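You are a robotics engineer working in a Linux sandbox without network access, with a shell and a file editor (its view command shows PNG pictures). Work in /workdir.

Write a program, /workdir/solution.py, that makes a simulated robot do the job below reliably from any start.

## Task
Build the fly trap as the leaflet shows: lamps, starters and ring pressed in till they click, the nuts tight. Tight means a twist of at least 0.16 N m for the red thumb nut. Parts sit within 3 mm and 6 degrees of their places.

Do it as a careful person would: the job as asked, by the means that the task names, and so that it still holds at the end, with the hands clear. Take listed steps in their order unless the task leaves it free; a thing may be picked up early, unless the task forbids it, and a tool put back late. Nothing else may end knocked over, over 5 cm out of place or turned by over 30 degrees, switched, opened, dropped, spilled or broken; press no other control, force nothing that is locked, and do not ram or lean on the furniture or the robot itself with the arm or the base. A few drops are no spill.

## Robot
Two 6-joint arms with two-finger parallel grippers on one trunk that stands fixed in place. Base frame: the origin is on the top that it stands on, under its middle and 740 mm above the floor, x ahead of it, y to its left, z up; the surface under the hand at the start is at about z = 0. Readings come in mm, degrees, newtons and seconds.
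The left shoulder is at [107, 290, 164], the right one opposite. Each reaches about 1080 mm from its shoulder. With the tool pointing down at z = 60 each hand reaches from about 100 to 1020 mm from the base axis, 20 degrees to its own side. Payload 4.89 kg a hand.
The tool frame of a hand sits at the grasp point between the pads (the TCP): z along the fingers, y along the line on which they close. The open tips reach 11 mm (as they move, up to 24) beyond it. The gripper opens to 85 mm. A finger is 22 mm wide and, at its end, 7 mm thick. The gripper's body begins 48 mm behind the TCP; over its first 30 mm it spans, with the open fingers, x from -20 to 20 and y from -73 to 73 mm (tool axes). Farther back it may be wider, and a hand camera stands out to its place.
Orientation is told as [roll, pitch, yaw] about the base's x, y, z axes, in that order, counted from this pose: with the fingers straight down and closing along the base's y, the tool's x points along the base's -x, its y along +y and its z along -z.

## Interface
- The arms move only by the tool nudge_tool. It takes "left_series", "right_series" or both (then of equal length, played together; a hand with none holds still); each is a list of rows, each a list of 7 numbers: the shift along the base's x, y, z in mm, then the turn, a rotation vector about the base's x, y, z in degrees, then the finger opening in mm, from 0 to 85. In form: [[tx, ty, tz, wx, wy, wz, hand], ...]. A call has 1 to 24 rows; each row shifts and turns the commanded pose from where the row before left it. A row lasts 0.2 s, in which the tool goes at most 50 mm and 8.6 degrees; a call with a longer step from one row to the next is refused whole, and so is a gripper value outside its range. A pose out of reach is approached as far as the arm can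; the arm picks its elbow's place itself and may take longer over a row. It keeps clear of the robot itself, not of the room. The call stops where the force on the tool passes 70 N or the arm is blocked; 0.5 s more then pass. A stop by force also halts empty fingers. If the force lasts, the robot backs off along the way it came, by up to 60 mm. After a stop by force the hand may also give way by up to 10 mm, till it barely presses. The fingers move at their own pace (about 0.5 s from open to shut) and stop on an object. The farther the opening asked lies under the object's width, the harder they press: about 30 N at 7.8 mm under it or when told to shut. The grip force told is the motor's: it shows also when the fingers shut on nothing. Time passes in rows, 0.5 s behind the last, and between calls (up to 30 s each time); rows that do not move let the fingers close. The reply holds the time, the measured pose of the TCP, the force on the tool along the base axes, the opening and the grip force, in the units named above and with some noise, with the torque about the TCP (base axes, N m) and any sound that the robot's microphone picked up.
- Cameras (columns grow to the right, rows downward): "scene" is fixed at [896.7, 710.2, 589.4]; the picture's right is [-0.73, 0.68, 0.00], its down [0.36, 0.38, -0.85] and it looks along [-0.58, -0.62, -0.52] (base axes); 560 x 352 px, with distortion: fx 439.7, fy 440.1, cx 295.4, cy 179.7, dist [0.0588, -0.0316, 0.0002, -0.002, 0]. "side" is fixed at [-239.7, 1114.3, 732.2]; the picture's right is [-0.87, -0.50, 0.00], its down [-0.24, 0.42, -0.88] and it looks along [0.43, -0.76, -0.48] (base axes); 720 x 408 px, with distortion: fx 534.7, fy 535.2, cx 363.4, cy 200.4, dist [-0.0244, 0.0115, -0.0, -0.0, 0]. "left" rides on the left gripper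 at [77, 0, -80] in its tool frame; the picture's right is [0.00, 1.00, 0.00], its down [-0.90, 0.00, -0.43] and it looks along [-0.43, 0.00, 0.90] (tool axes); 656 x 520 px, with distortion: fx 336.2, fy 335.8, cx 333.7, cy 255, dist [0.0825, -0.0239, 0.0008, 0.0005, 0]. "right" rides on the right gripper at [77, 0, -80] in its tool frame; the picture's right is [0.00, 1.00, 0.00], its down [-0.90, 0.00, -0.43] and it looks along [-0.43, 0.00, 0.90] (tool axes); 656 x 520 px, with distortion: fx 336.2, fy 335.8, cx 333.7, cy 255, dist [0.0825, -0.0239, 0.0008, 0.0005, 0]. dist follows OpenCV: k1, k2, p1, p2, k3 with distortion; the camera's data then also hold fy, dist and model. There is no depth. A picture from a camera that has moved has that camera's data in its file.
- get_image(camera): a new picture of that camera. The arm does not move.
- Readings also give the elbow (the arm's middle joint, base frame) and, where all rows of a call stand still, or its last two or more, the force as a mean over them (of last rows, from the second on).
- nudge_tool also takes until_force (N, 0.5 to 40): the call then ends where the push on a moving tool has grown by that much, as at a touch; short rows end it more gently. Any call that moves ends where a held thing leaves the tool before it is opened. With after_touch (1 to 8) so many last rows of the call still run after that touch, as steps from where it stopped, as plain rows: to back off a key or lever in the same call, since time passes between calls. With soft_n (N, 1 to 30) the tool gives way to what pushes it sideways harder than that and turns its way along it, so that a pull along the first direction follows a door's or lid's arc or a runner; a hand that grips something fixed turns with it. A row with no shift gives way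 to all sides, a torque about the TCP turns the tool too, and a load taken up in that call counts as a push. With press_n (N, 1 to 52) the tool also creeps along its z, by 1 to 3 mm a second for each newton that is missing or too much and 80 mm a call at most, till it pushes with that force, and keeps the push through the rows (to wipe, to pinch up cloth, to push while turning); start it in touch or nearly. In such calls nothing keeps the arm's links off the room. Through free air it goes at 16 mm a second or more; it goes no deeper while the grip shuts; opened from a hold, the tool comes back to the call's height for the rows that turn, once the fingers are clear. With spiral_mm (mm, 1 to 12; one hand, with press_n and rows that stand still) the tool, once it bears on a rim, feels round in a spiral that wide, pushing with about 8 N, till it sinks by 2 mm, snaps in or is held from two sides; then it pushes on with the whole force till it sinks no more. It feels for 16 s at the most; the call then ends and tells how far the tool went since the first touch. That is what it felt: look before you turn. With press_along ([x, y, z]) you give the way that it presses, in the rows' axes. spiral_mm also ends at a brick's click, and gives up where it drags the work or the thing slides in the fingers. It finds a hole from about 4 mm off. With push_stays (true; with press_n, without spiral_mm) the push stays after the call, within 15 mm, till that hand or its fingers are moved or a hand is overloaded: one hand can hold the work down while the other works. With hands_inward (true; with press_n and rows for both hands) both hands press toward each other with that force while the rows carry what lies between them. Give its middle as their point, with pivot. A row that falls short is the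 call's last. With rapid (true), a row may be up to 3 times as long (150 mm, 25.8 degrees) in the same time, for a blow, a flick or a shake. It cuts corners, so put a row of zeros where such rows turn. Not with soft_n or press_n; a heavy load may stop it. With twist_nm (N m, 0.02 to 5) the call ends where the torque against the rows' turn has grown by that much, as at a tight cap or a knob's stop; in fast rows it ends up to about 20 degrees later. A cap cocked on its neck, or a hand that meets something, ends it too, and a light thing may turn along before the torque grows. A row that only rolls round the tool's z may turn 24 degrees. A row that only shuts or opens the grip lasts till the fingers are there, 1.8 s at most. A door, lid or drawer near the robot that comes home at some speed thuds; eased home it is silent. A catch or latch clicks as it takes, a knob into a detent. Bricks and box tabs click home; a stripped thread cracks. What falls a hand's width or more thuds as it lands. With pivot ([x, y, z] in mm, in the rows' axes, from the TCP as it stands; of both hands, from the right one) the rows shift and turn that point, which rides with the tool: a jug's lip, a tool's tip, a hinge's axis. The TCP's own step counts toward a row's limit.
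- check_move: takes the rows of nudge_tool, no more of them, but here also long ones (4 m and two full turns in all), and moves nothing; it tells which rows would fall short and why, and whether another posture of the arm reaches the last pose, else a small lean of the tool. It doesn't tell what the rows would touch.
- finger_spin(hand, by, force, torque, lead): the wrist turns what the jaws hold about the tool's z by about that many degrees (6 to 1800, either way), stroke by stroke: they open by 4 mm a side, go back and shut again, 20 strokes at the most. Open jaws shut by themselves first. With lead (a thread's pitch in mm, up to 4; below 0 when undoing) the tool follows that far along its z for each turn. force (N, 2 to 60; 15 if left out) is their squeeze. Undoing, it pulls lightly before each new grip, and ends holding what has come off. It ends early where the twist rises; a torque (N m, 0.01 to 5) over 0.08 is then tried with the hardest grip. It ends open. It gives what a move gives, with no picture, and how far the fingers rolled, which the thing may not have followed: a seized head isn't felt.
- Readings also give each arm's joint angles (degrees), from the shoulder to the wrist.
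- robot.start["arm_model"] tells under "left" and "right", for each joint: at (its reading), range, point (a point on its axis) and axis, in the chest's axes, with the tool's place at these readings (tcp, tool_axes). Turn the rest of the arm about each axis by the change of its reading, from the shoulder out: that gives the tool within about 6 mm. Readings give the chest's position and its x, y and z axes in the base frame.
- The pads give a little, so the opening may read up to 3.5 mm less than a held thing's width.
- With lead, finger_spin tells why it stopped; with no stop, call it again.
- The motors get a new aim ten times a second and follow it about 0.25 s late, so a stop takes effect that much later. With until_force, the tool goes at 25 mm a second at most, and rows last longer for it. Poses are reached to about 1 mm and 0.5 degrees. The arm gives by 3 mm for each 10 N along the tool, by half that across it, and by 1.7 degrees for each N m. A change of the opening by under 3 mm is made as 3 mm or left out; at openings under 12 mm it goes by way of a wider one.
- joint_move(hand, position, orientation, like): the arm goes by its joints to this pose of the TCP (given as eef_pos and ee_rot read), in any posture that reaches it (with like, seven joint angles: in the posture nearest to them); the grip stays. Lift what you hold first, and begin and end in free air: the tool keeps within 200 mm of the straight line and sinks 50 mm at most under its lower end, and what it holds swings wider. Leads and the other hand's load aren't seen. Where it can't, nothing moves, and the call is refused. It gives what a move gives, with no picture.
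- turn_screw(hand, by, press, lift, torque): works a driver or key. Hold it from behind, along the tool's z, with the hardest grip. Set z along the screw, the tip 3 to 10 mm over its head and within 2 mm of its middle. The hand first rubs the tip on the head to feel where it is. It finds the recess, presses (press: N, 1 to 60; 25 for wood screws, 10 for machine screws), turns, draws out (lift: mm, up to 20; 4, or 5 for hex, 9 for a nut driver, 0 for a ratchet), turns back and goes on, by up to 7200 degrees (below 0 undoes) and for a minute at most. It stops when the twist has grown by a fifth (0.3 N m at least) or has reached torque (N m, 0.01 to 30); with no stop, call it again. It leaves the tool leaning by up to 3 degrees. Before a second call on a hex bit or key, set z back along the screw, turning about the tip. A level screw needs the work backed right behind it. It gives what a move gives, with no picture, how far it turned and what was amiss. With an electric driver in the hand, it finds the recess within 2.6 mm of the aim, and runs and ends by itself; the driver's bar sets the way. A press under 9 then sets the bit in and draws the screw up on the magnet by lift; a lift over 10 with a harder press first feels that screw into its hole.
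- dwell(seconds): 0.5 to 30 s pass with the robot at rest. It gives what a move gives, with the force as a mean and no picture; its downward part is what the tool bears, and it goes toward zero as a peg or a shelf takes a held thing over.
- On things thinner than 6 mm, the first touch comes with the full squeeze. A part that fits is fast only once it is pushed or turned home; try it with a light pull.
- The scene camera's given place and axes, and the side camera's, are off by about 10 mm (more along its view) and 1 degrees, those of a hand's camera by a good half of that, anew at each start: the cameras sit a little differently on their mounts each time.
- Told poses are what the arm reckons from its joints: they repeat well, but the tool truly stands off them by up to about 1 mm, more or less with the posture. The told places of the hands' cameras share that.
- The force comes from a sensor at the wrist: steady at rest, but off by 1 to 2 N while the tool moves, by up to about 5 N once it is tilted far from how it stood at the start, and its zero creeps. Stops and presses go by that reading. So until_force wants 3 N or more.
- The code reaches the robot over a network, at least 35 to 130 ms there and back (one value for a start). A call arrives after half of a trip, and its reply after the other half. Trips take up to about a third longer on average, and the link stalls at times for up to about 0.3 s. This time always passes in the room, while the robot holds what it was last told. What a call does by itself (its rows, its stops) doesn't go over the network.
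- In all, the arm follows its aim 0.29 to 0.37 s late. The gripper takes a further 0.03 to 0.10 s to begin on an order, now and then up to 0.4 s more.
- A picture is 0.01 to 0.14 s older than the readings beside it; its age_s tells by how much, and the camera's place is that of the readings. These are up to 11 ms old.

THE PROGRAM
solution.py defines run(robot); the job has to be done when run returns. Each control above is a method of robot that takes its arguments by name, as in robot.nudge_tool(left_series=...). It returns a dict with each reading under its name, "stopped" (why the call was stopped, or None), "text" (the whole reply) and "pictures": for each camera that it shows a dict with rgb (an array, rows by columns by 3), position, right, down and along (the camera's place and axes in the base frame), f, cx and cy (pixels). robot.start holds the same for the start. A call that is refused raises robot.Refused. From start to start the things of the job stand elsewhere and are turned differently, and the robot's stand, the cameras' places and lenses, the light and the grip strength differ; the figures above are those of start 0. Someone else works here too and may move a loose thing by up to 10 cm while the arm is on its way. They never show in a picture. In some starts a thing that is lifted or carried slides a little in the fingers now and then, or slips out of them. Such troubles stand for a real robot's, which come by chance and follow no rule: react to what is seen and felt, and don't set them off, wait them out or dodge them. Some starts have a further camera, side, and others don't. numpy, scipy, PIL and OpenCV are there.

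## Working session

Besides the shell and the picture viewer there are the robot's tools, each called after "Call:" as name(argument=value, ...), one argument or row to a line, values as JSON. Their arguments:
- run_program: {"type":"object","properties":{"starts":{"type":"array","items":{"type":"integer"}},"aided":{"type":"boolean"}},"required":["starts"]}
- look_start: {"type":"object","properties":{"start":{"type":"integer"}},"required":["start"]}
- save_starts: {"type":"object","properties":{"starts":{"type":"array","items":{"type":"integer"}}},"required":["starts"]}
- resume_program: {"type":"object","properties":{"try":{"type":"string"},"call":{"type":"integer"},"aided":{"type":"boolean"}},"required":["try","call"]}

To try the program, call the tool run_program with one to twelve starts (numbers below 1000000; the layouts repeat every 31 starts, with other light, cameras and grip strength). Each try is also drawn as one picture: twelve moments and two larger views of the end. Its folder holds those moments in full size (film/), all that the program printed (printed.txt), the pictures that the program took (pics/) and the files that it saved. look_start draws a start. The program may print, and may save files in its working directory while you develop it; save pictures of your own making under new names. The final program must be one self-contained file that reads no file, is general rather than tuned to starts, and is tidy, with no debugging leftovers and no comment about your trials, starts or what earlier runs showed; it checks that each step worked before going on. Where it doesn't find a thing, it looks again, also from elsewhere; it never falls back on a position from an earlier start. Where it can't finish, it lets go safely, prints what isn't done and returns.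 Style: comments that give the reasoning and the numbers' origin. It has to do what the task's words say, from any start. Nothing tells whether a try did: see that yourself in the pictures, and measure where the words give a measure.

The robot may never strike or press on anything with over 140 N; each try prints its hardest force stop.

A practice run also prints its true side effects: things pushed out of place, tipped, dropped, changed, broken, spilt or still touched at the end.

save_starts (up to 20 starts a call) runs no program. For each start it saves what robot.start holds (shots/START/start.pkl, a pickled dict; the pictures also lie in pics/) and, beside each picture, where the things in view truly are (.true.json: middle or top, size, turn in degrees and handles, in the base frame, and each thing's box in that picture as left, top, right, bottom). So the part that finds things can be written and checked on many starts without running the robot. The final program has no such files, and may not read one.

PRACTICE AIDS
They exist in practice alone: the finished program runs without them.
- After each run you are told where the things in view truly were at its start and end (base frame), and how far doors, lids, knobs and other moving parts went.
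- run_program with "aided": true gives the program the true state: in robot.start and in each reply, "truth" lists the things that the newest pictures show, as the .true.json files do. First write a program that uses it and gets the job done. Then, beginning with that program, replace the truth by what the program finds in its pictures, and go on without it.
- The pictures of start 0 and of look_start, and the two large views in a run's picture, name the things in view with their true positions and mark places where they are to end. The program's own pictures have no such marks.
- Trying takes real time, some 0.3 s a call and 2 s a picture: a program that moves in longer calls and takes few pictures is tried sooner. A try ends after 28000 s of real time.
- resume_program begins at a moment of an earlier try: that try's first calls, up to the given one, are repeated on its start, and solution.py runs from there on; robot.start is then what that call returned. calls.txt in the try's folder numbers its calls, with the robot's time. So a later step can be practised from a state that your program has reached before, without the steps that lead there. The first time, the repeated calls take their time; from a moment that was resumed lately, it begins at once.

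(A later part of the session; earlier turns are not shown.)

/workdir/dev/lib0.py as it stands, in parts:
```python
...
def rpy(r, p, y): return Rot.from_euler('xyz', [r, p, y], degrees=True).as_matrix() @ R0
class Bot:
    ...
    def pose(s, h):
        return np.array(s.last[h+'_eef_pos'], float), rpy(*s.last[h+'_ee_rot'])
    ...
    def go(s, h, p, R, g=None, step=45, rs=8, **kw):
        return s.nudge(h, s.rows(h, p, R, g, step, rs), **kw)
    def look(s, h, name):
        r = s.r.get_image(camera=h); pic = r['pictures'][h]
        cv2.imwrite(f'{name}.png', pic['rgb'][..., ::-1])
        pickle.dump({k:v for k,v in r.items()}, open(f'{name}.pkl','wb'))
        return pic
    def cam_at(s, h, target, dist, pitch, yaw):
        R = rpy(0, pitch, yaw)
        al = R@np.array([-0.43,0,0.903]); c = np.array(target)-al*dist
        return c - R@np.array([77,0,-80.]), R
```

```bash
cd /workdir; ls -R runs/002_start0; cat runs/002_start0/calls.txt; head -c 1500 runs/002_start0/printed.txt
```

```text
runs/002_start0:
L0.pkl
L0.png
calls.txt
film
film.png
pics
printed.txt
solution.py

runs/002_start0/film:
00_0s.png
01_0s.png
02_0s.png
03_4s.png
04_4s.png
05_4s.png
06_4s.png
07_4s.png
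08_4s.png
09_4s.png
10_4s.png
11_4s.png

runs/002_start0/pics:
000_left.json
000_left.png
000_right.json
000_right.png
000_scene.json
000_scene.png
000_side.json
000_side.png
003_right.json
003_right.png
004_scene.json
004_scene.png
1 1.5 s nudge_tool
2 3.4 s nudge_tool
3 3.5 s get_image
4 3.6 s get_image
['stopped', 'text', 'time', 'left_eef_pos', 'left_ee_rot', 'left_ft_force', 'left_wrist_torque', 'left_opening', 'left_gripper_force', 'left_joint angles', 'left_elbow', 'right_eef_pos', 'right_ee_rot', 'right_ft_force', 'right_wrist_torque', 'right_opening', 'right_gripper_force', 'right_joint angles', 'right_elbow', 'chest position', 'chest axes', 'truth', 'pictures', 'arm_model']
[{'name': 'wide grille', 'centre': [483.0, 280.0, 59.0], 'size': [172.0, 4.0, 106.0], 'yaw': -90.0, 'tilt': 0, 'foot_top_z': [6.0, 112.0]}, {'name': 'narrow grille', 'centre': [411.0, 341.0, 59.0], 'size': [92.0, 4.0, 106.0], 'yaw': -90.0, 'tilt': 0, 'foot_top_z': [6.0, 112.0]}, {'name': 'wide grille', 'centre': [519.0, 280.0, 59.0], 'size': [172.0, 4.0, 106.0], 'yaw': -90.0, 'tilt': 0, 'foot_top_z': [6.0, 112.0]}, {'name': 'narrow grille', 'centre': [411.0, 219.0, 59.0], 'size': [92.0, 4.0, 106.0], 'yaw': -90.0, 'tilt': 0, 'foot_top_z': [6.0, 112.0]}, {'name': 'yellow trap card', 'centre': [447.0, 280.0, 59.0], 'size': [130.0, 3.0, 105.0], 'yaw': -90.0, 'tilt': 0, 'foot_top_z': [6.0, 111.0]}, {'name': 'grooved post', 'centre': [347.0, 362.0, 72.0], 'size': [20.0, 20.0, 112.0], 'yaw': -96.0, 'tilt': 0, 'foot_top_z': [16.0, 128.0]}, {'name': 'grooved post', 'centre': [343.0, 327.0, 72.0], 'size': [20.0, 20.0, 112.0], 'yaw': -96.0, 'tilt': 0, 'foot_top_z': [16.0, 128.0]}, {'name': 'grooved post', 'centre': [340.0, 291.0, 72.0], 'size': [20.0, 20.0, 112.0], 'yaw': -96.0, 'tilt': 0, 'foot_top_z':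 [16.
```

View /workdir/runs/002_start0/L0.png

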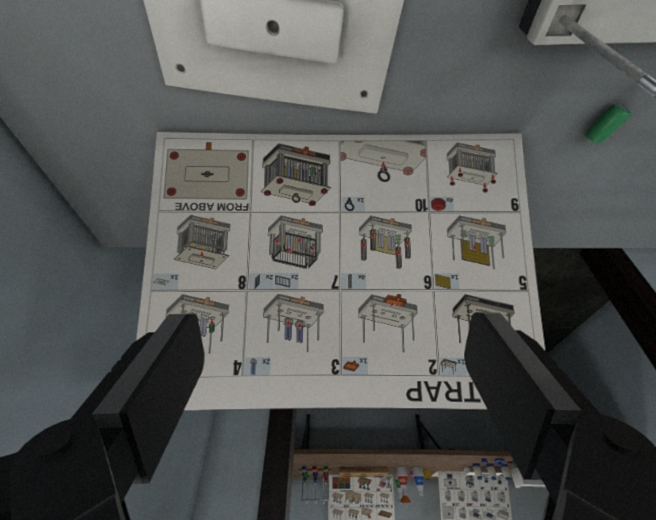

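View /workdir/runs/002_start0/film.png

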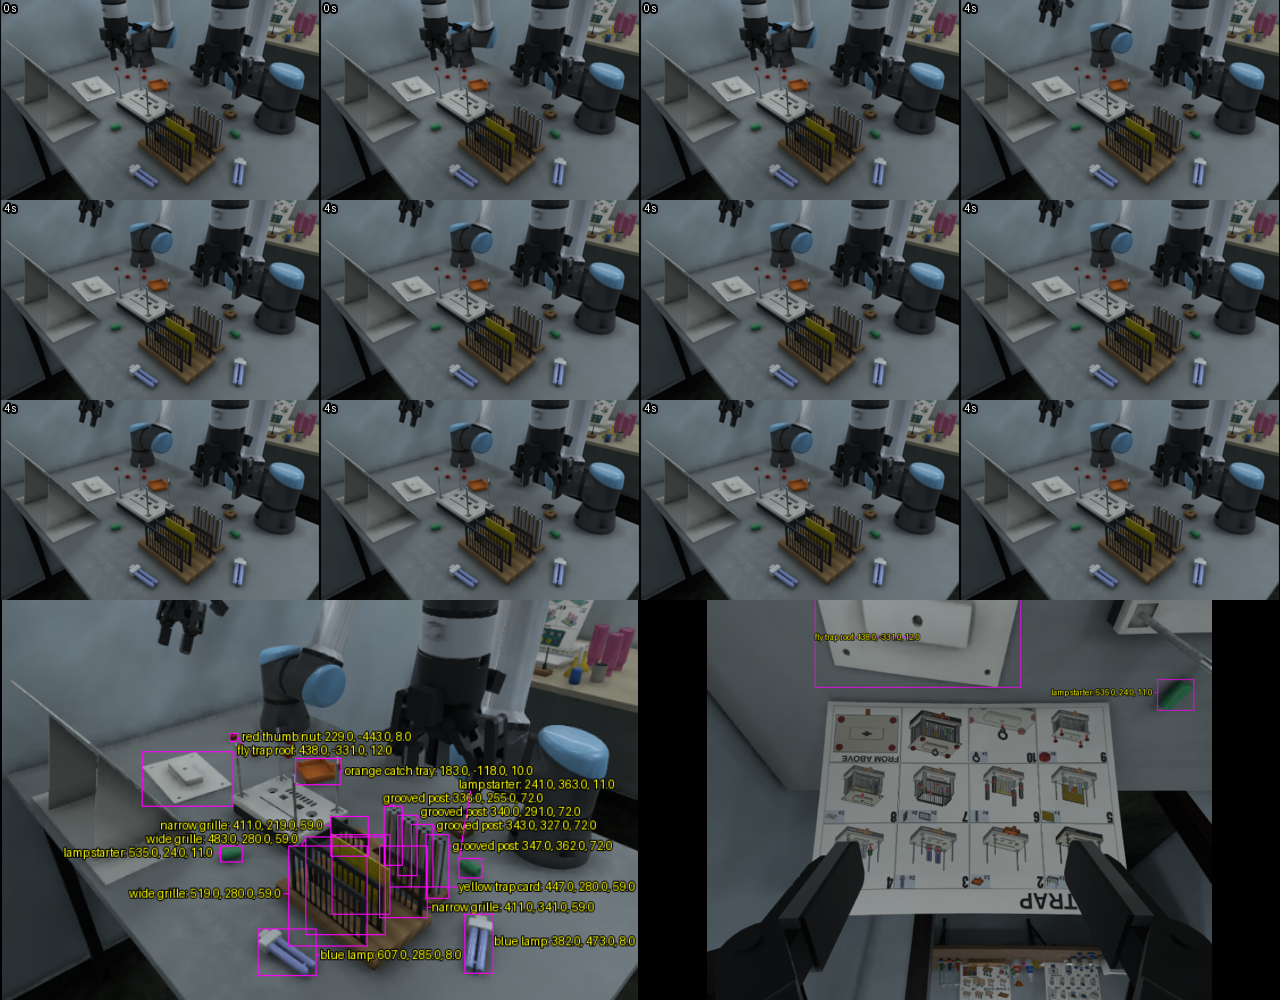

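```bash
cd /workdir; cat > dev/geo.py <<'E'
import numpy as np, cv2, pickle, json
def K(p): return np.array([[p['f'],0,p['cx']],[0,p.get('fy',p['f']),p['cy']],[0,0,1.]])
def ray(p,uv):
    n=cv2.undistortPoints(np.array(uv,float).reshape(-1,1,2),K(p),np.array(p['dist'],float)).reshape(-1,2)
    return n[:,:1]*np.array(p['right'])+n[:,1:]*np.array(p['down'])+np.array(p['along'])
def onz(p,uv,z):
    d=ray(p,uv); o=np.array(p['position']); return o+d*((z-o[2])/d[:,2:])
def proj(p,X):
    X=np.array(X,float).reshape(-1,3)-np.array(p['position'])
    c=np.stack([X@np.array(p['right']),X@np.array(p['down']),X@np.array(p['along'])],1)
    return cv2.projectPoints(c,np.zeros(3),np.zeros(3),K(p),np.array(p['dist'],float))[0].reshape(-1,2)
def load(f):
    if f.endswith('.pkl'):
        r=pickle.load(open(f,'rb')); return list(r['pictures'].values())[0]
    p=json.load(open(f[:-4]+'.json')); p['rgb']=cv2.imread(f)[...,::-1].copy(); return p
def tri(obs):
    A=np.zeros((3,3)); b=np.zeros(3)
    for p,uv in obs:
        d=ray(p,uv)[0]; d/=np.linalg.norm(d); M=np.eye(3)-np.outer(d,d); A+=M; b+=M@np.array(p['position'])
    return np.linalg.solve(A,b)
E
python3 -c "
import sys; sys.path.insert(0,'dev')
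from geo import *
p=load('runs/002_start0/L0.pkl'); print(p['position'],p['along'])
print(onz(p,[(157,131),(522,133)],2))
s=load('shots/0/pics/000_scene.png')
print(tri([(p,(552,408)),(s,(88,137))]), tri([(p,(130,410)),(s,(9,71))]))
"
```

```text
[ 326.6 -280.2  369.6] [ 0.7696 -0.0012 -0.6384]
[[ 543.99189026 -486.90479225    2.        ]
 [ 545.92812052  -61.93003084    2.        ]]
[688.36091143 -55.89250761 254.25173891] [ 687.88568229 -479.6090083   264.62305437]
```

```bash
cd /workdir; cat dev/lib0.py > solution.py; cat >> solution.py <<'E'
def run(robot):
    b = Bot(robot)
    h='right'
    r=b.go(h,[430,-100,330],rpy(0,0,0))
    r=b.go(h,[430,-280,330],rpy(0,-25,0))
    k=0
    for s in (245,165,90):
        for y in (-120,-225,-325,-430):
            t=np.array([545+0.49*s,y,0.873*s])
            p,R=b.cam_at(h,t,165,-35,0)
            b.go(h,p,R); b.look(h,f'L{k:02d}'); k+=1
        b.go(h,p+[-40,0,60],R)
        b.go(h,np.array([p[0]-40,-120,p[2]+60]),R) if s>100 else None
E
```

```text
(no output)
```

Call:
run_program(
  starts=[0],
)

```text
start 0: the program ran to its end; ended at 29 s after 31 calls; force stops 0; side effects: none; picture: runs/003_start0/film.png
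truly, at the start (base frame, mm): wide grille middle [483.0, 280.0, 59.0], turned -90.0 degrees; narrow grille middle [411.0, 341.0, 59.0], turned -90.0 degrees; wide grille middle [519.0, 280.0, 59.0], turned -90.0 degrees; narrow grille middle [411.0, 219.0, 59.0], turned -90.0 degrees; yellow trap card middle [447.0, 280.0, 59.0], turned -90.0 degrees; grooved post middle [347.0, 362.0, 72.0], turned -96.0 degrees; grooved post middle [343.0, 327.0, 72.0], turned -96.0 degrees; grooved post middle [340.0, 291.0, 72.0], turned -96.0 degrees; grooved post middle [336.0, 255.0, 72.0], turned -96.0 degrees; fly trap roof middle [438.0, -331.0, 12.0], turned -97.0 degrees; orange catch tray middle [183.0, -118.0, 10.0], turned -110.0 degrees; blue lamp middle [382.0, 473.0, 8.0], turned 118.0 degrees; lamp starter middle [241.0, 363.0, 11.0], turned -93.0 degrees; blue lamp middle [607.0, 285.0, 8.0], turned -172.0 degrees; lamp starter middle [535.0, 24.0, 11.0], turned 163.0 degrees; red thumb nut middle [229.0, -443.0, 8.0], turned -57.0 degrees
truly, at the end (base frame, mm): wide grille middle [483.0, 280.0, 59.0], turned -90.0 degrees; narrow grille middle [411.0, 341.0, 59.0], turned -90.0 degrees; wide grille middle [519.0, 280.0, 59.0], turned -90.0 degrees; narrow grille middle [411.0, 219.0, 59.0], turned -90.0 degrees; yellow trap card middle [447.0, 280.0, 59.0], turned -90.0 degrees; grooved post middle [347.0, 362.0, 72.0], turned -96.0 degrees; grooved post middle [343.0, 327.0, 72.0], turned -96.0 degrees; grooved post middle [340.0, 291.0, 72.0], turned -96.0 degrees; grooved post middle [336.0, 255.0, 72.0], turned -96.0 degrees; fly trap roof middle [438.0, -331.0, 12.0], turned -97.0 degrees; orange catch tray middle [183.0, -118.0, 10.0], turned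 -110.0 degrees; blue lamp middle [382.0, 473.0, 8.0], turned 118.0 degrees; lamp starter middle [241.0, 363.0, 11.0], turned -93.0 degrees; blue lamp middle [607.0, 285.0, 8.0], turned -172.0 degrees; lamp starter middle [535.0, 24.0, 11.0], turned 163.0 degrees; red thumb nut middle [229.0, -443.0, 8.0], turned -57.0 degrees
```

```bash
cd /workdir; python3 -c "
from PIL import Image
for row in range(3):
    M=Image.new('RGB',(1800,1400))
    for c in range(4):
        im=Image.open(f'runs/003_start0/L{row*4+c:02d}.png').rotate(180).crop((322-130,265-105,322+130,265+100)).resize((900,700),Image.LANCZOS)
        M.paste(im,((c%2)*900,(c//2)*700))
    M.save(f'tmp/leaf{row}.png')
"
```

```text
(no output)
```

View /workdir/tmp/leaf0.png

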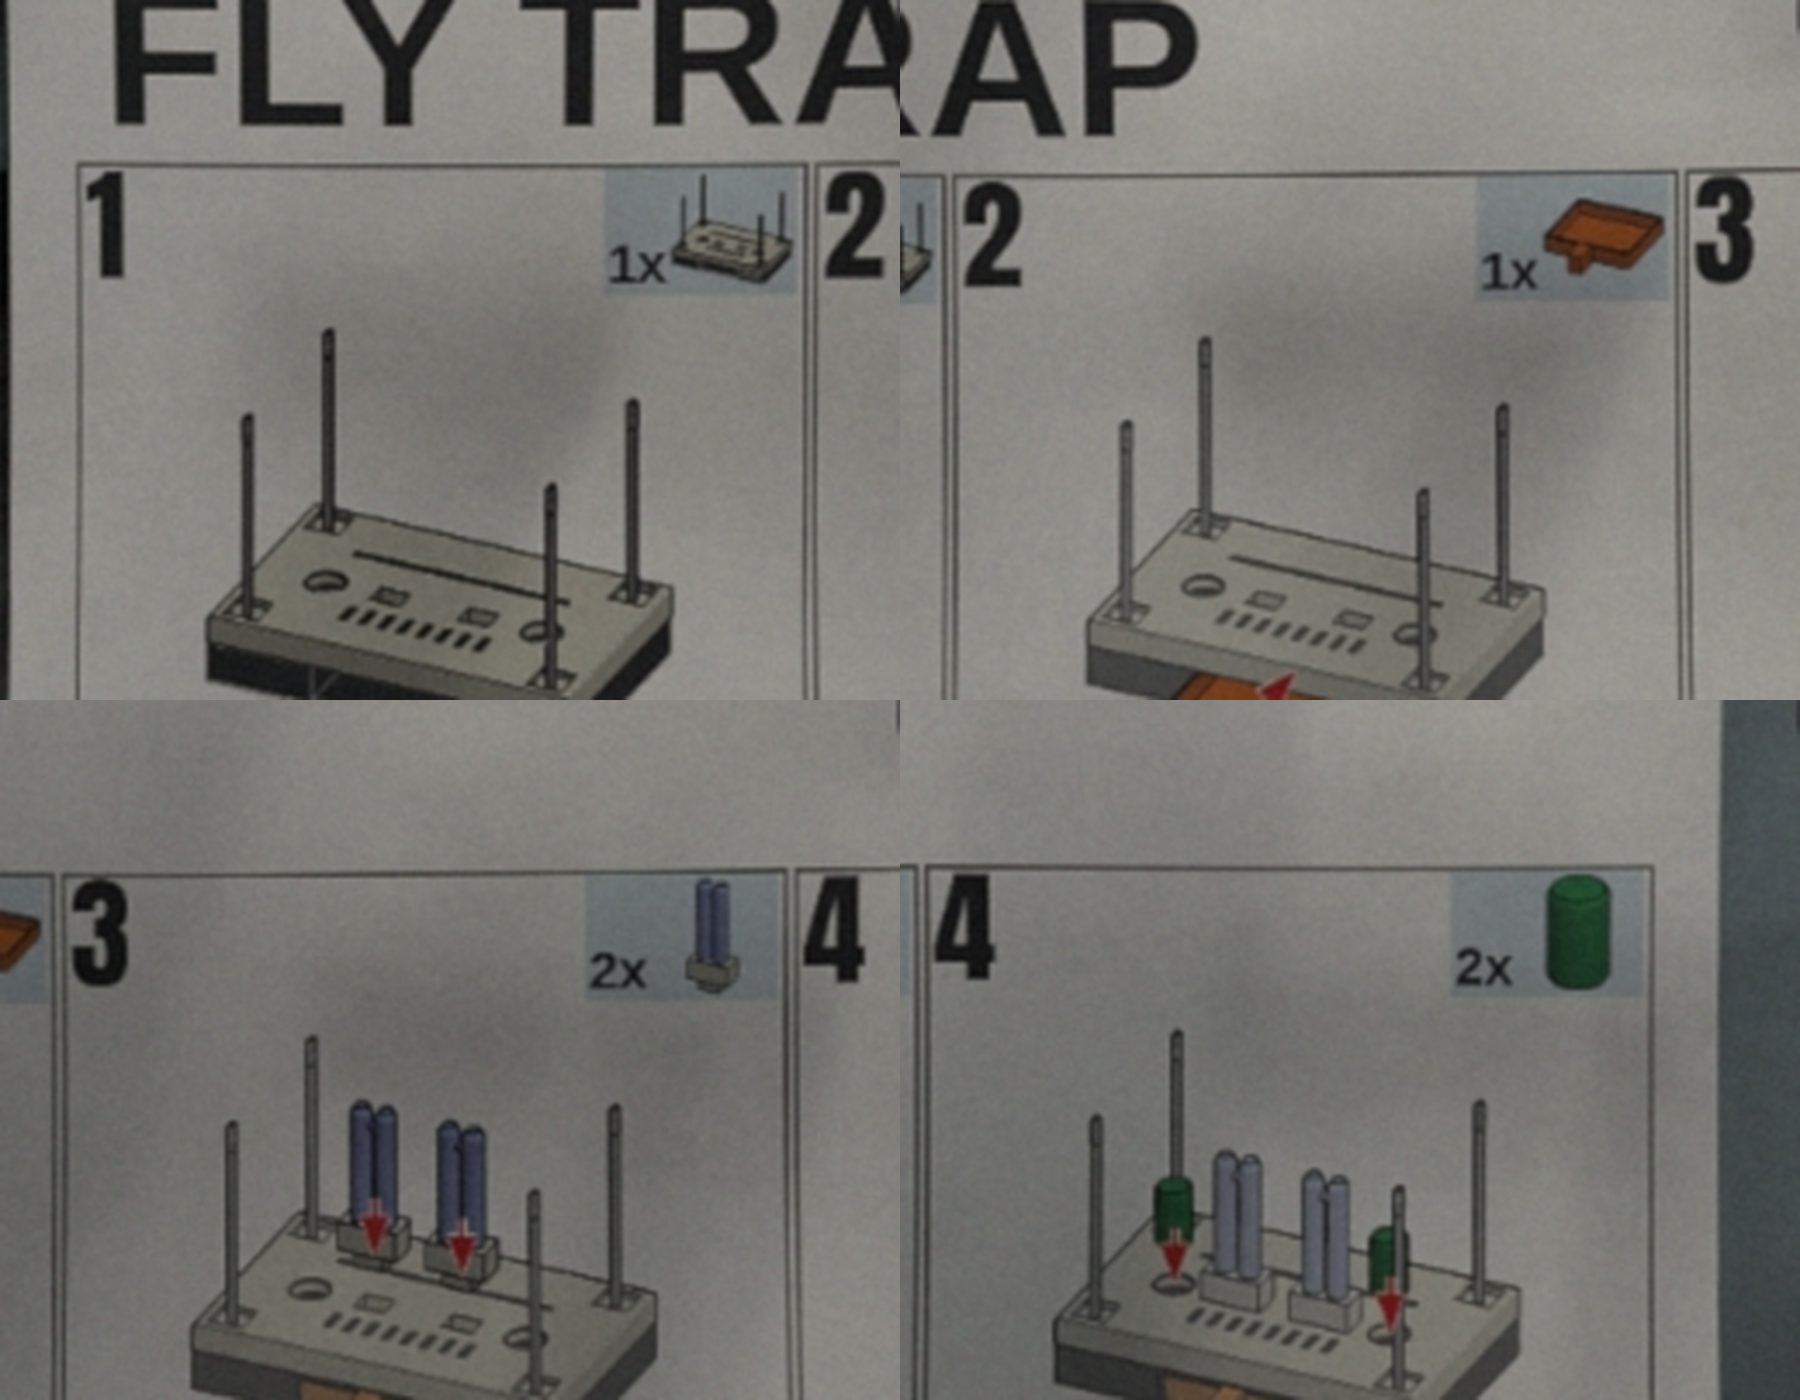

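View /workdir/tmp/leaf1.png

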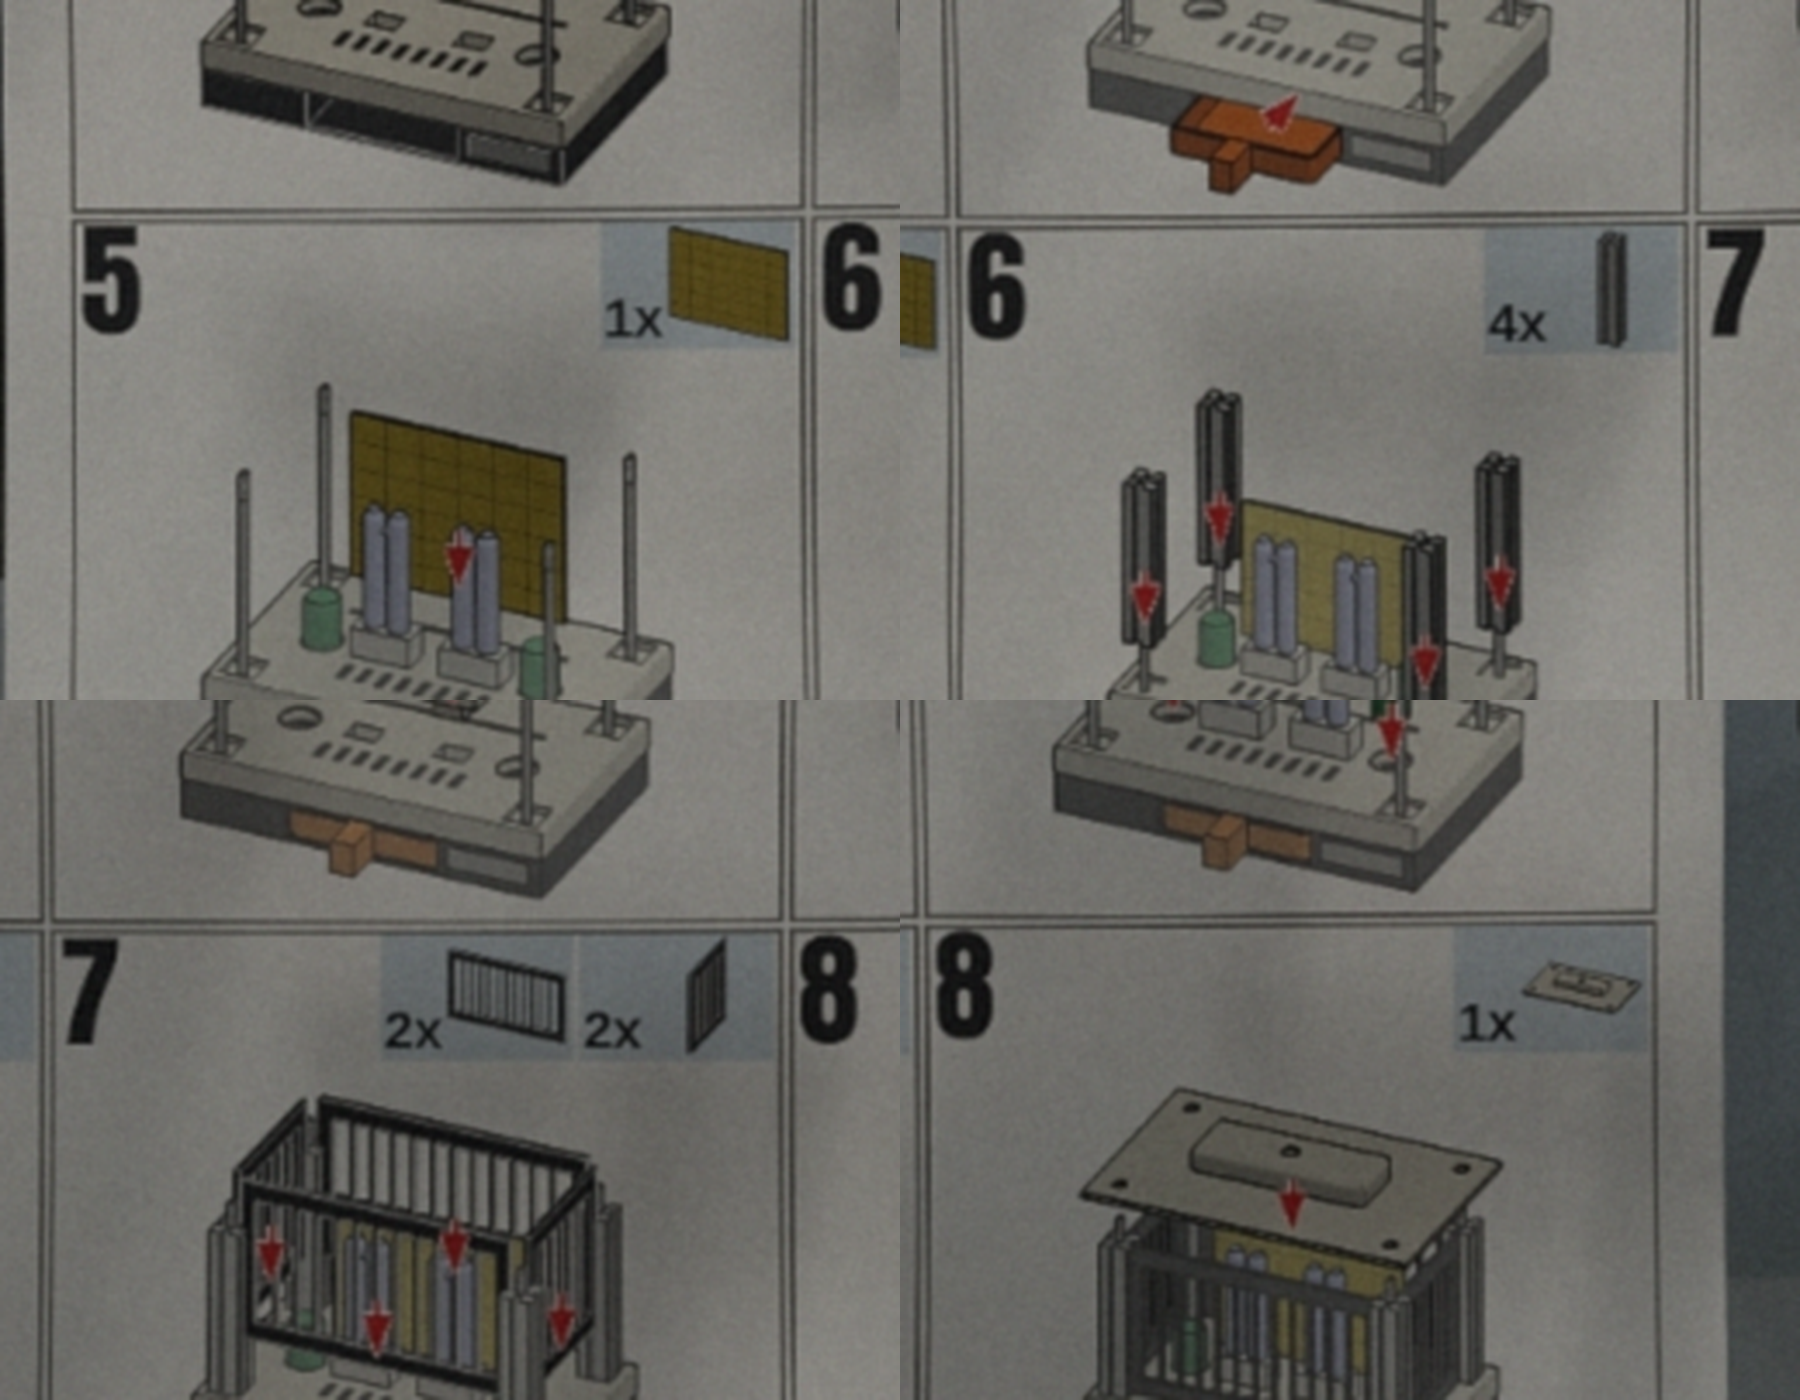

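View /workdir/tmp/leaf2.png

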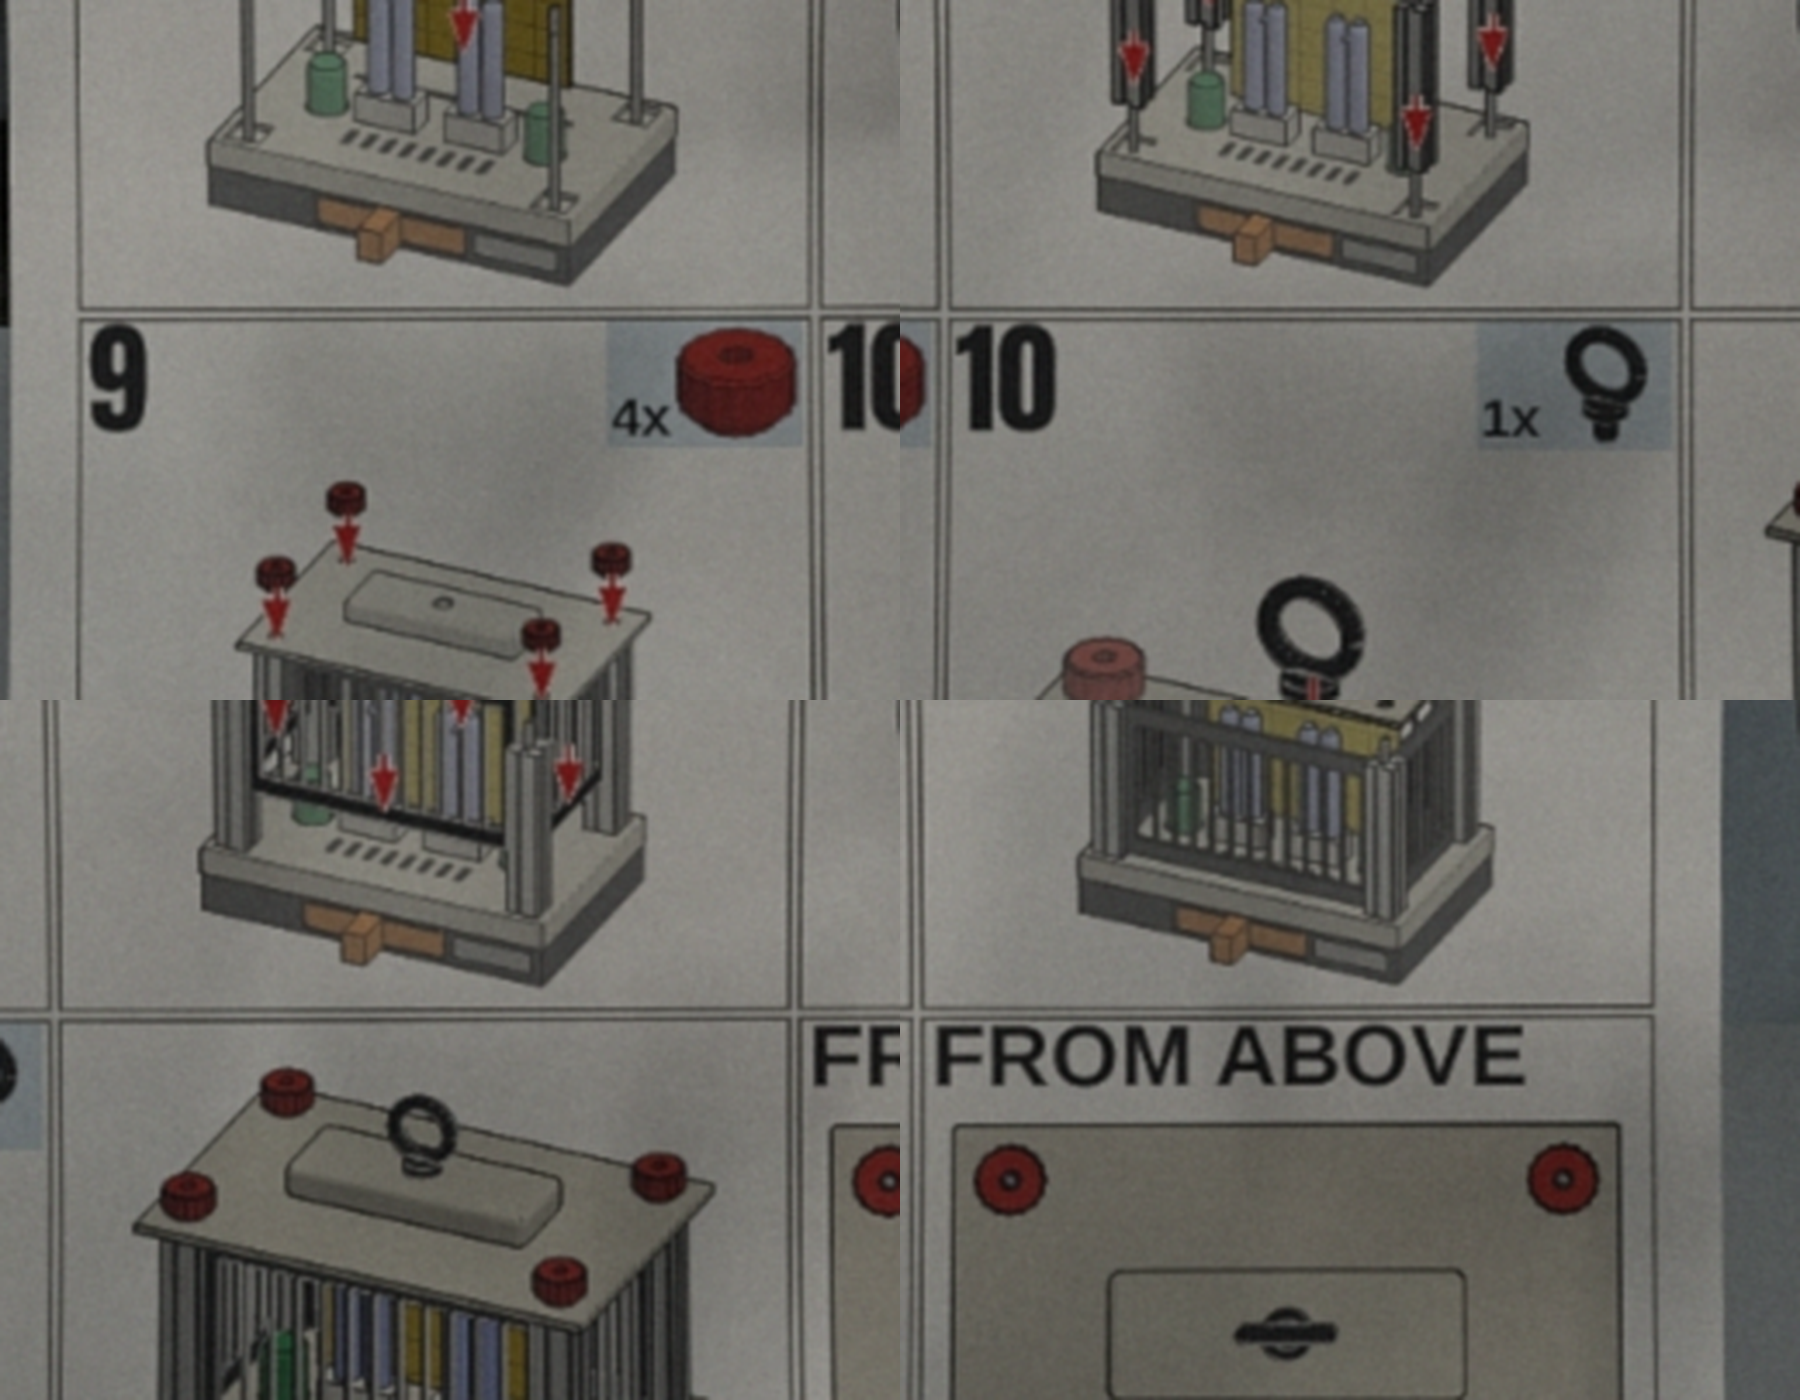

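```bash
cd /workdir; python3 -c "
import sys; sys.path.insert(0,'dev')
from geo import *
s=load('shots/0/pics/000_scene.png')
print(onz(s,[(399,187),(404,200),(203,120),(222,134),(252,124),(252,135)],8))
p=load('shots/0/pics/000_right.png')
print(onz(p,[(173,149),(443,149),(269,34),(344,35),(215,33),(398,36)],42))
"
cat dev/lib0.py > solution.py; cat >> solution.py <<'E'
def run(robot):
    b = Bot(robot)
    def view(h,name,t,d,pitch=25,yaw=0,up=None):
        p,R=b.cam_at(h,t,d,pitch,yaw)
        p0,_=b.pose(h)
        z=max(p0[2],p[2],up or 0)
        if z>p0[2]+1: b.go(h,[p0[0],p0[1],z],b.pose(h)[1])
        b.go(h,[p[0],p[1],z],R)
        if z>p[2]+1: b.go(h,p,R)
        b.look(h,name); print(name,b.last[h+'_eef_pos'],b.last[h+'_ee_rot'],b.last[h+'_joint angles'])
    h='right'
    view(h,'base_top',[395,-15,42],290,25,0,220)
    view(h,'base_top2',[395,-15,42],290,25,45,220)
    view(h,'base_obl',[395,-15,42],310,0,0,220)
    view(h,'base_obl2',[395,-15,42],310,0,90,220)
    view(h,'base_front',[340,-15,20],200,-35,0,220)
    view(h,'roof',[438,-331,10],240,25,0,260)
    view(h,'roof2',[438,-331,10],220,-15,0,220)
    view(h,'nuts',[250,-330,10],260,25,0,220)
    view(h,'nut',[229,-443,8],150,0,-45,220)
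    view(h,'tray',[183,-118,10],180,25,0,220)
    view(h,'tray2',[183,-118,10],180,-15,60,220)
    b.go(h,[300,-300,300],rpy(0,0,0))
    h='left'
    view(h,'posts',[335,260,128],200,25,0,220)
    view(h,'posts2',[330,200,16],220,0,0,220)
    view(h,'rack',[460,280,112],220,25,0,220)
    view(h,'rack2',[460,280,60],300,-10,-70,220)
    view(h,'rack3',[430,280,60],300,-15,0,220)
    view(h,'lamp',[382,473,8],150,25,0,260)
    view(h,'lamp2',[382,473,8],150,-15,20,220)
    view(h,'starter',[241,363,11],150,25,-90,260)
    view(h,'starter2',[535,24,11],150,0,-60,260)
    view(h,'ring',[160,190,8],190,25,-90,260)
    view(h,'ring2',[160,190,8],190,-10,-90,220)
E
```

```text
[[  88.61276197  216.67379508    8.        ]
 [ 127.00155787  258.27785285    8.        ]
 [ 218.51843434 -453.49511486    8.        ]
 [ 233.66004809 -326.6241376     8.        ]
 [ 121.90970083 -322.44835921    8.        ]
 [ 171.4159016  -259.64205648    8.        ]]
[[ 441.80072682 -116.77998424   42.        ]
 [ 440.98521655  108.8976807    42.        ]
 [ 361.42391016  -30.00397655   42.        ]
 [ 361.70545283   24.54927478   42.        ]
 [ 361.46688067  -68.86650448   42.        ]
 [ 362.52322728   63.90760803   42.        ]]
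```

Call:
run_program(
  starts=[0],
)

```text
start 0: the program ran to its end; ended at 98 s after 77 calls; force stops 0; side effects: none; picture: runs/004_start0/film.png
truly, at the start (base frame, mm): wide grille middle [483.0, 280.0, 59.0], turned -90.0 degrees; narrow grille middle [411.0, 341.0, 59.0], turned -90.0 degrees; wide grille middle [519.0, 280.0, 59.0], turned -90.0 degrees; narrow grille middle [411.0, 219.0, 59.0], turned -90.0 degrees; yellow trap card middle [447.0, 280.0, 59.0], turned -90.0 degrees; grooved post middle [347.0, 362.0, 72.0], turned -96.0 degrees; grooved post middle [343.0, 327.0, 72.0], turned -96.0 degrees; grooved post middle [340.0, 291.0, 72.0], turned -96.0 degrees; grooved post middle [336.0, 255.0, 72.0], turned -96.0 degrees; fly trap roof middle [438.0, -331.0, 12.0], turned -97.0 degrees; orange catch tray middle [183.0, -118.0, 10.0], turned -110.0 degrees; blue lamp middle [382.0, 473.0, 8.0], turned 118.0 degrees; lamp starter middle [241.0, 363.0, 11.0], turned -93.0 degrees; blue lamp middle [607.0, 285.0, 8.0], turned -172.0 degrees; lamp starter middle [535.0, 24.0, 11.0], turned 163.0 degrees; red thumb nut middle [229.0, -443.0, 8.0], turned -57.0 degrees
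truly, at the end (base frame, mm): wide grille middle [483.0, 280.0, 59.0], turned -90.0 degrees; narrow grille middle [411.0, 341.0, 59.0], turned -90.0 degrees; wide grille middle [519.0, 280.0, 59.0], turned -90.0 degrees; narrow grille middle [411.0, 219.0, 59.0], turned -90.0 degrees; yellow trap card middle [447.0, 280.0, 59.0], turned -90.0 degrees; grooved post middle [347.0, 362.0, 72.0], turned -96.0 degrees; grooved post middle [343.0, 327.0, 72.0], turned -96.0 degrees; grooved post middle [340.0, 291.0, 72.0], turned -96.0 degrees; grooved post middle [336.0, 255.0, 72.0], turned -96.0 degrees; fly trap roof middle [438.0, -331.0, 12.0], turned -97.0 degrees; orange catch tray middle [183.0, -118.0, 10.0], turned -110.0 degrees; blue lamp middle [382.0, 473.0, 8.0], turned 118.0 degrees; lamp starter middle [241.0, 363.0, 11.0], turned -93.0 degrees; blue lamp middle [607.0, 285.0, 8.0], turned -172.0 degrees; lamp starter middle [535.0, 24.0, 11.0], turned 163.0 degrees; red thumb nut middle [229.0, -443.0, 8.0], turned -57.0 degrees
base_top [428.7, -15.1, 226.5] [0.3, 25.3, 0.1] [28.1, 18.0, 0.0, 84.4, 79.9, 78.2, 25.7]
base_top2 [418.4, 9.4, 226.8] [0.0, 24.7, 45.2] [37.7, 23.4, 0.0, 76.2, 75.1, 93.2, -6.9]
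base_obl [338.6, -15.1, 242.4] [-0.1, 0.2, -0.1] [39.6, -0.5, 0.0, 105.9, 105.1, 90.0, 39.7]
base_obl2 [395.2, -71.3, 241.7] [0.2, -0.1, 90.0] [30.0, -1.7, 0.0, 107.3, 105.4, 89.8, -60.0]
base_front [274.6, -15.1, 97.0] [-0.1, -35.1, 0.2] [60.4, 9.5, 0.0, 135.5, 164.2, 120.0, 55.1]
roof [471.8, -330.8, 144.6] [-0.5, 25.4, 0.0] [-4.8, 9.0, 0.0, 108.0, 91.7, 92.5, -4.3]
roof2 [389.7, -331.1, 120.6] [0.2, -15.0, 0.0] [-10.2, -23.8, 0.0, 148.6, 139.6, 87.2, -9.9]
nuts [284.2, -329.9, 164.2] [-0.1, 25.6, 0.3] [-7.6, -19.7, 0.0, 130.4, 85.3, 93.5, -7.2]
nut [237.9, -451.5, 157.3] [0.2, 0.0, -44.8] [-58.2, -60.7, 0.0, 146.7, 86.0, 89.8, -13.5]
tray [217.5, -117.6, 85.7] [-0.1, 25.2, 0.1] [29.7, -2.9, 0.0, 131.7, 106.6, 77.9, 27.2]
tray2 [171.4, -137.6, 89.7] [0.0, -14.8, 59.9] [37.1, -29.5, 0.0, 156.2, 140.3, 84.3, -22.2]
posts [369.6, 260.0, 222.9] [-0.2, 25.4, 0.4] [3.4, -6.3, 0.0, 111.4, 79.7, 88.2, 3.4]
posts2 [312.2, 199.5, 134.9] [0.3, 0.1, -0.1] [17.8, -18.5, 0.0, 137.4, 118.7, 90.2, 17.6]
rack [494.1, 279.7, 226.6] [-0.1, 25.0, 0.0] [0.6, 9.1, 0.0, 95.0, 79.1, 89.7, 0.6]
rack2 [431.3, 359.7, 239.0] [-0.1, -9.6, -70.1] [-18.4, -20.7, 0.0, 123.1, 102.5, 80.4, -88.5]
rack3 [330.6, 279.6, 231.3] [-0.1, -15.2, 0.1] [1.7, -40.2, 0.0, 137.5, 112.5, 90.4, 1.8]
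lamp [416.4, 472.1, 53.5] [0.4, 25.2, 0.2] [-23.2, 9.2, 0.0, 124.6, 110.5, 99.9, -21.0]
lamp2 [379.4, 472.6, 65.3] [0.0, -14.8, 19.9] [-37.5, -17.7, 0.0, 156.4, 152.7, 85.6, -17.1]
starter [240.4, 328.5, 57.0] [-0.2, 25.3, -89.8] [16.8, -20.9, 0.0, 154.7, 125.7, 114.0, -71.2]
starter2 [541.2, 13.1, 67.1] [0.0, -0.1, -59.8] [27.9, 27.8, 0.0, 98.2, 126.2, 89.9, -31.8]
ring [160.2, 155.6, 93.3] [-0.4, 25.0, -90.0] [53.9, -6.6, 0.0, 134.0, 106.5, 104.1, -33.5]
ring2 [160.6, 210.4, 140.9] [-0.2, -9.7, -89.8] [16.2, -54.5, 0.0, 149.7, 97.8, 80.6, -73.5]
```

```bash
cd /workdir; cat > dev/mont.py <<'E'
import sys
from PIL import Image, ImageDraw
out=sys.argv[1]; cols=int(sys.argv[2]); fs=sys.argv[3:]
ims=[Image.open(f).convert('RGB') for f in fs]
w=max(i.size[0] for i in ims); h=max(i.size[1] for i in ims)
M=Image.new('RGB',(w*cols,h*((len(ims)+cols-1)//cols)))
for k,(im,f) in enumerate(zip(ims,fs)):
    ImageDraw.Draw(im).text((3,3),f.split('/')[-1],fill=(255,255,0)); M.paste(im,((k%cols)*w,(k//cols)*h))
M.save(out)
E
cd runs/004_start0; python3 ../../dev/mont.py ../../tmp/m1.png 3 base_top.png base_top2.png base_obl.png base_obl2.png base_front.png roof.png roof2.png nuts.png nut.png; python3 ../../dev/mont.py ../../tmp/m2.png 3 tray.png tray2.png posts.png posts2.png rack.png rack2.png rack3.png lamp.png lamp2.png; python3 ../../dev/mont.py ../../tmp/m3.png 2 starter.png starter2.png ring.png ring2.png
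```

```text
(no output)
```

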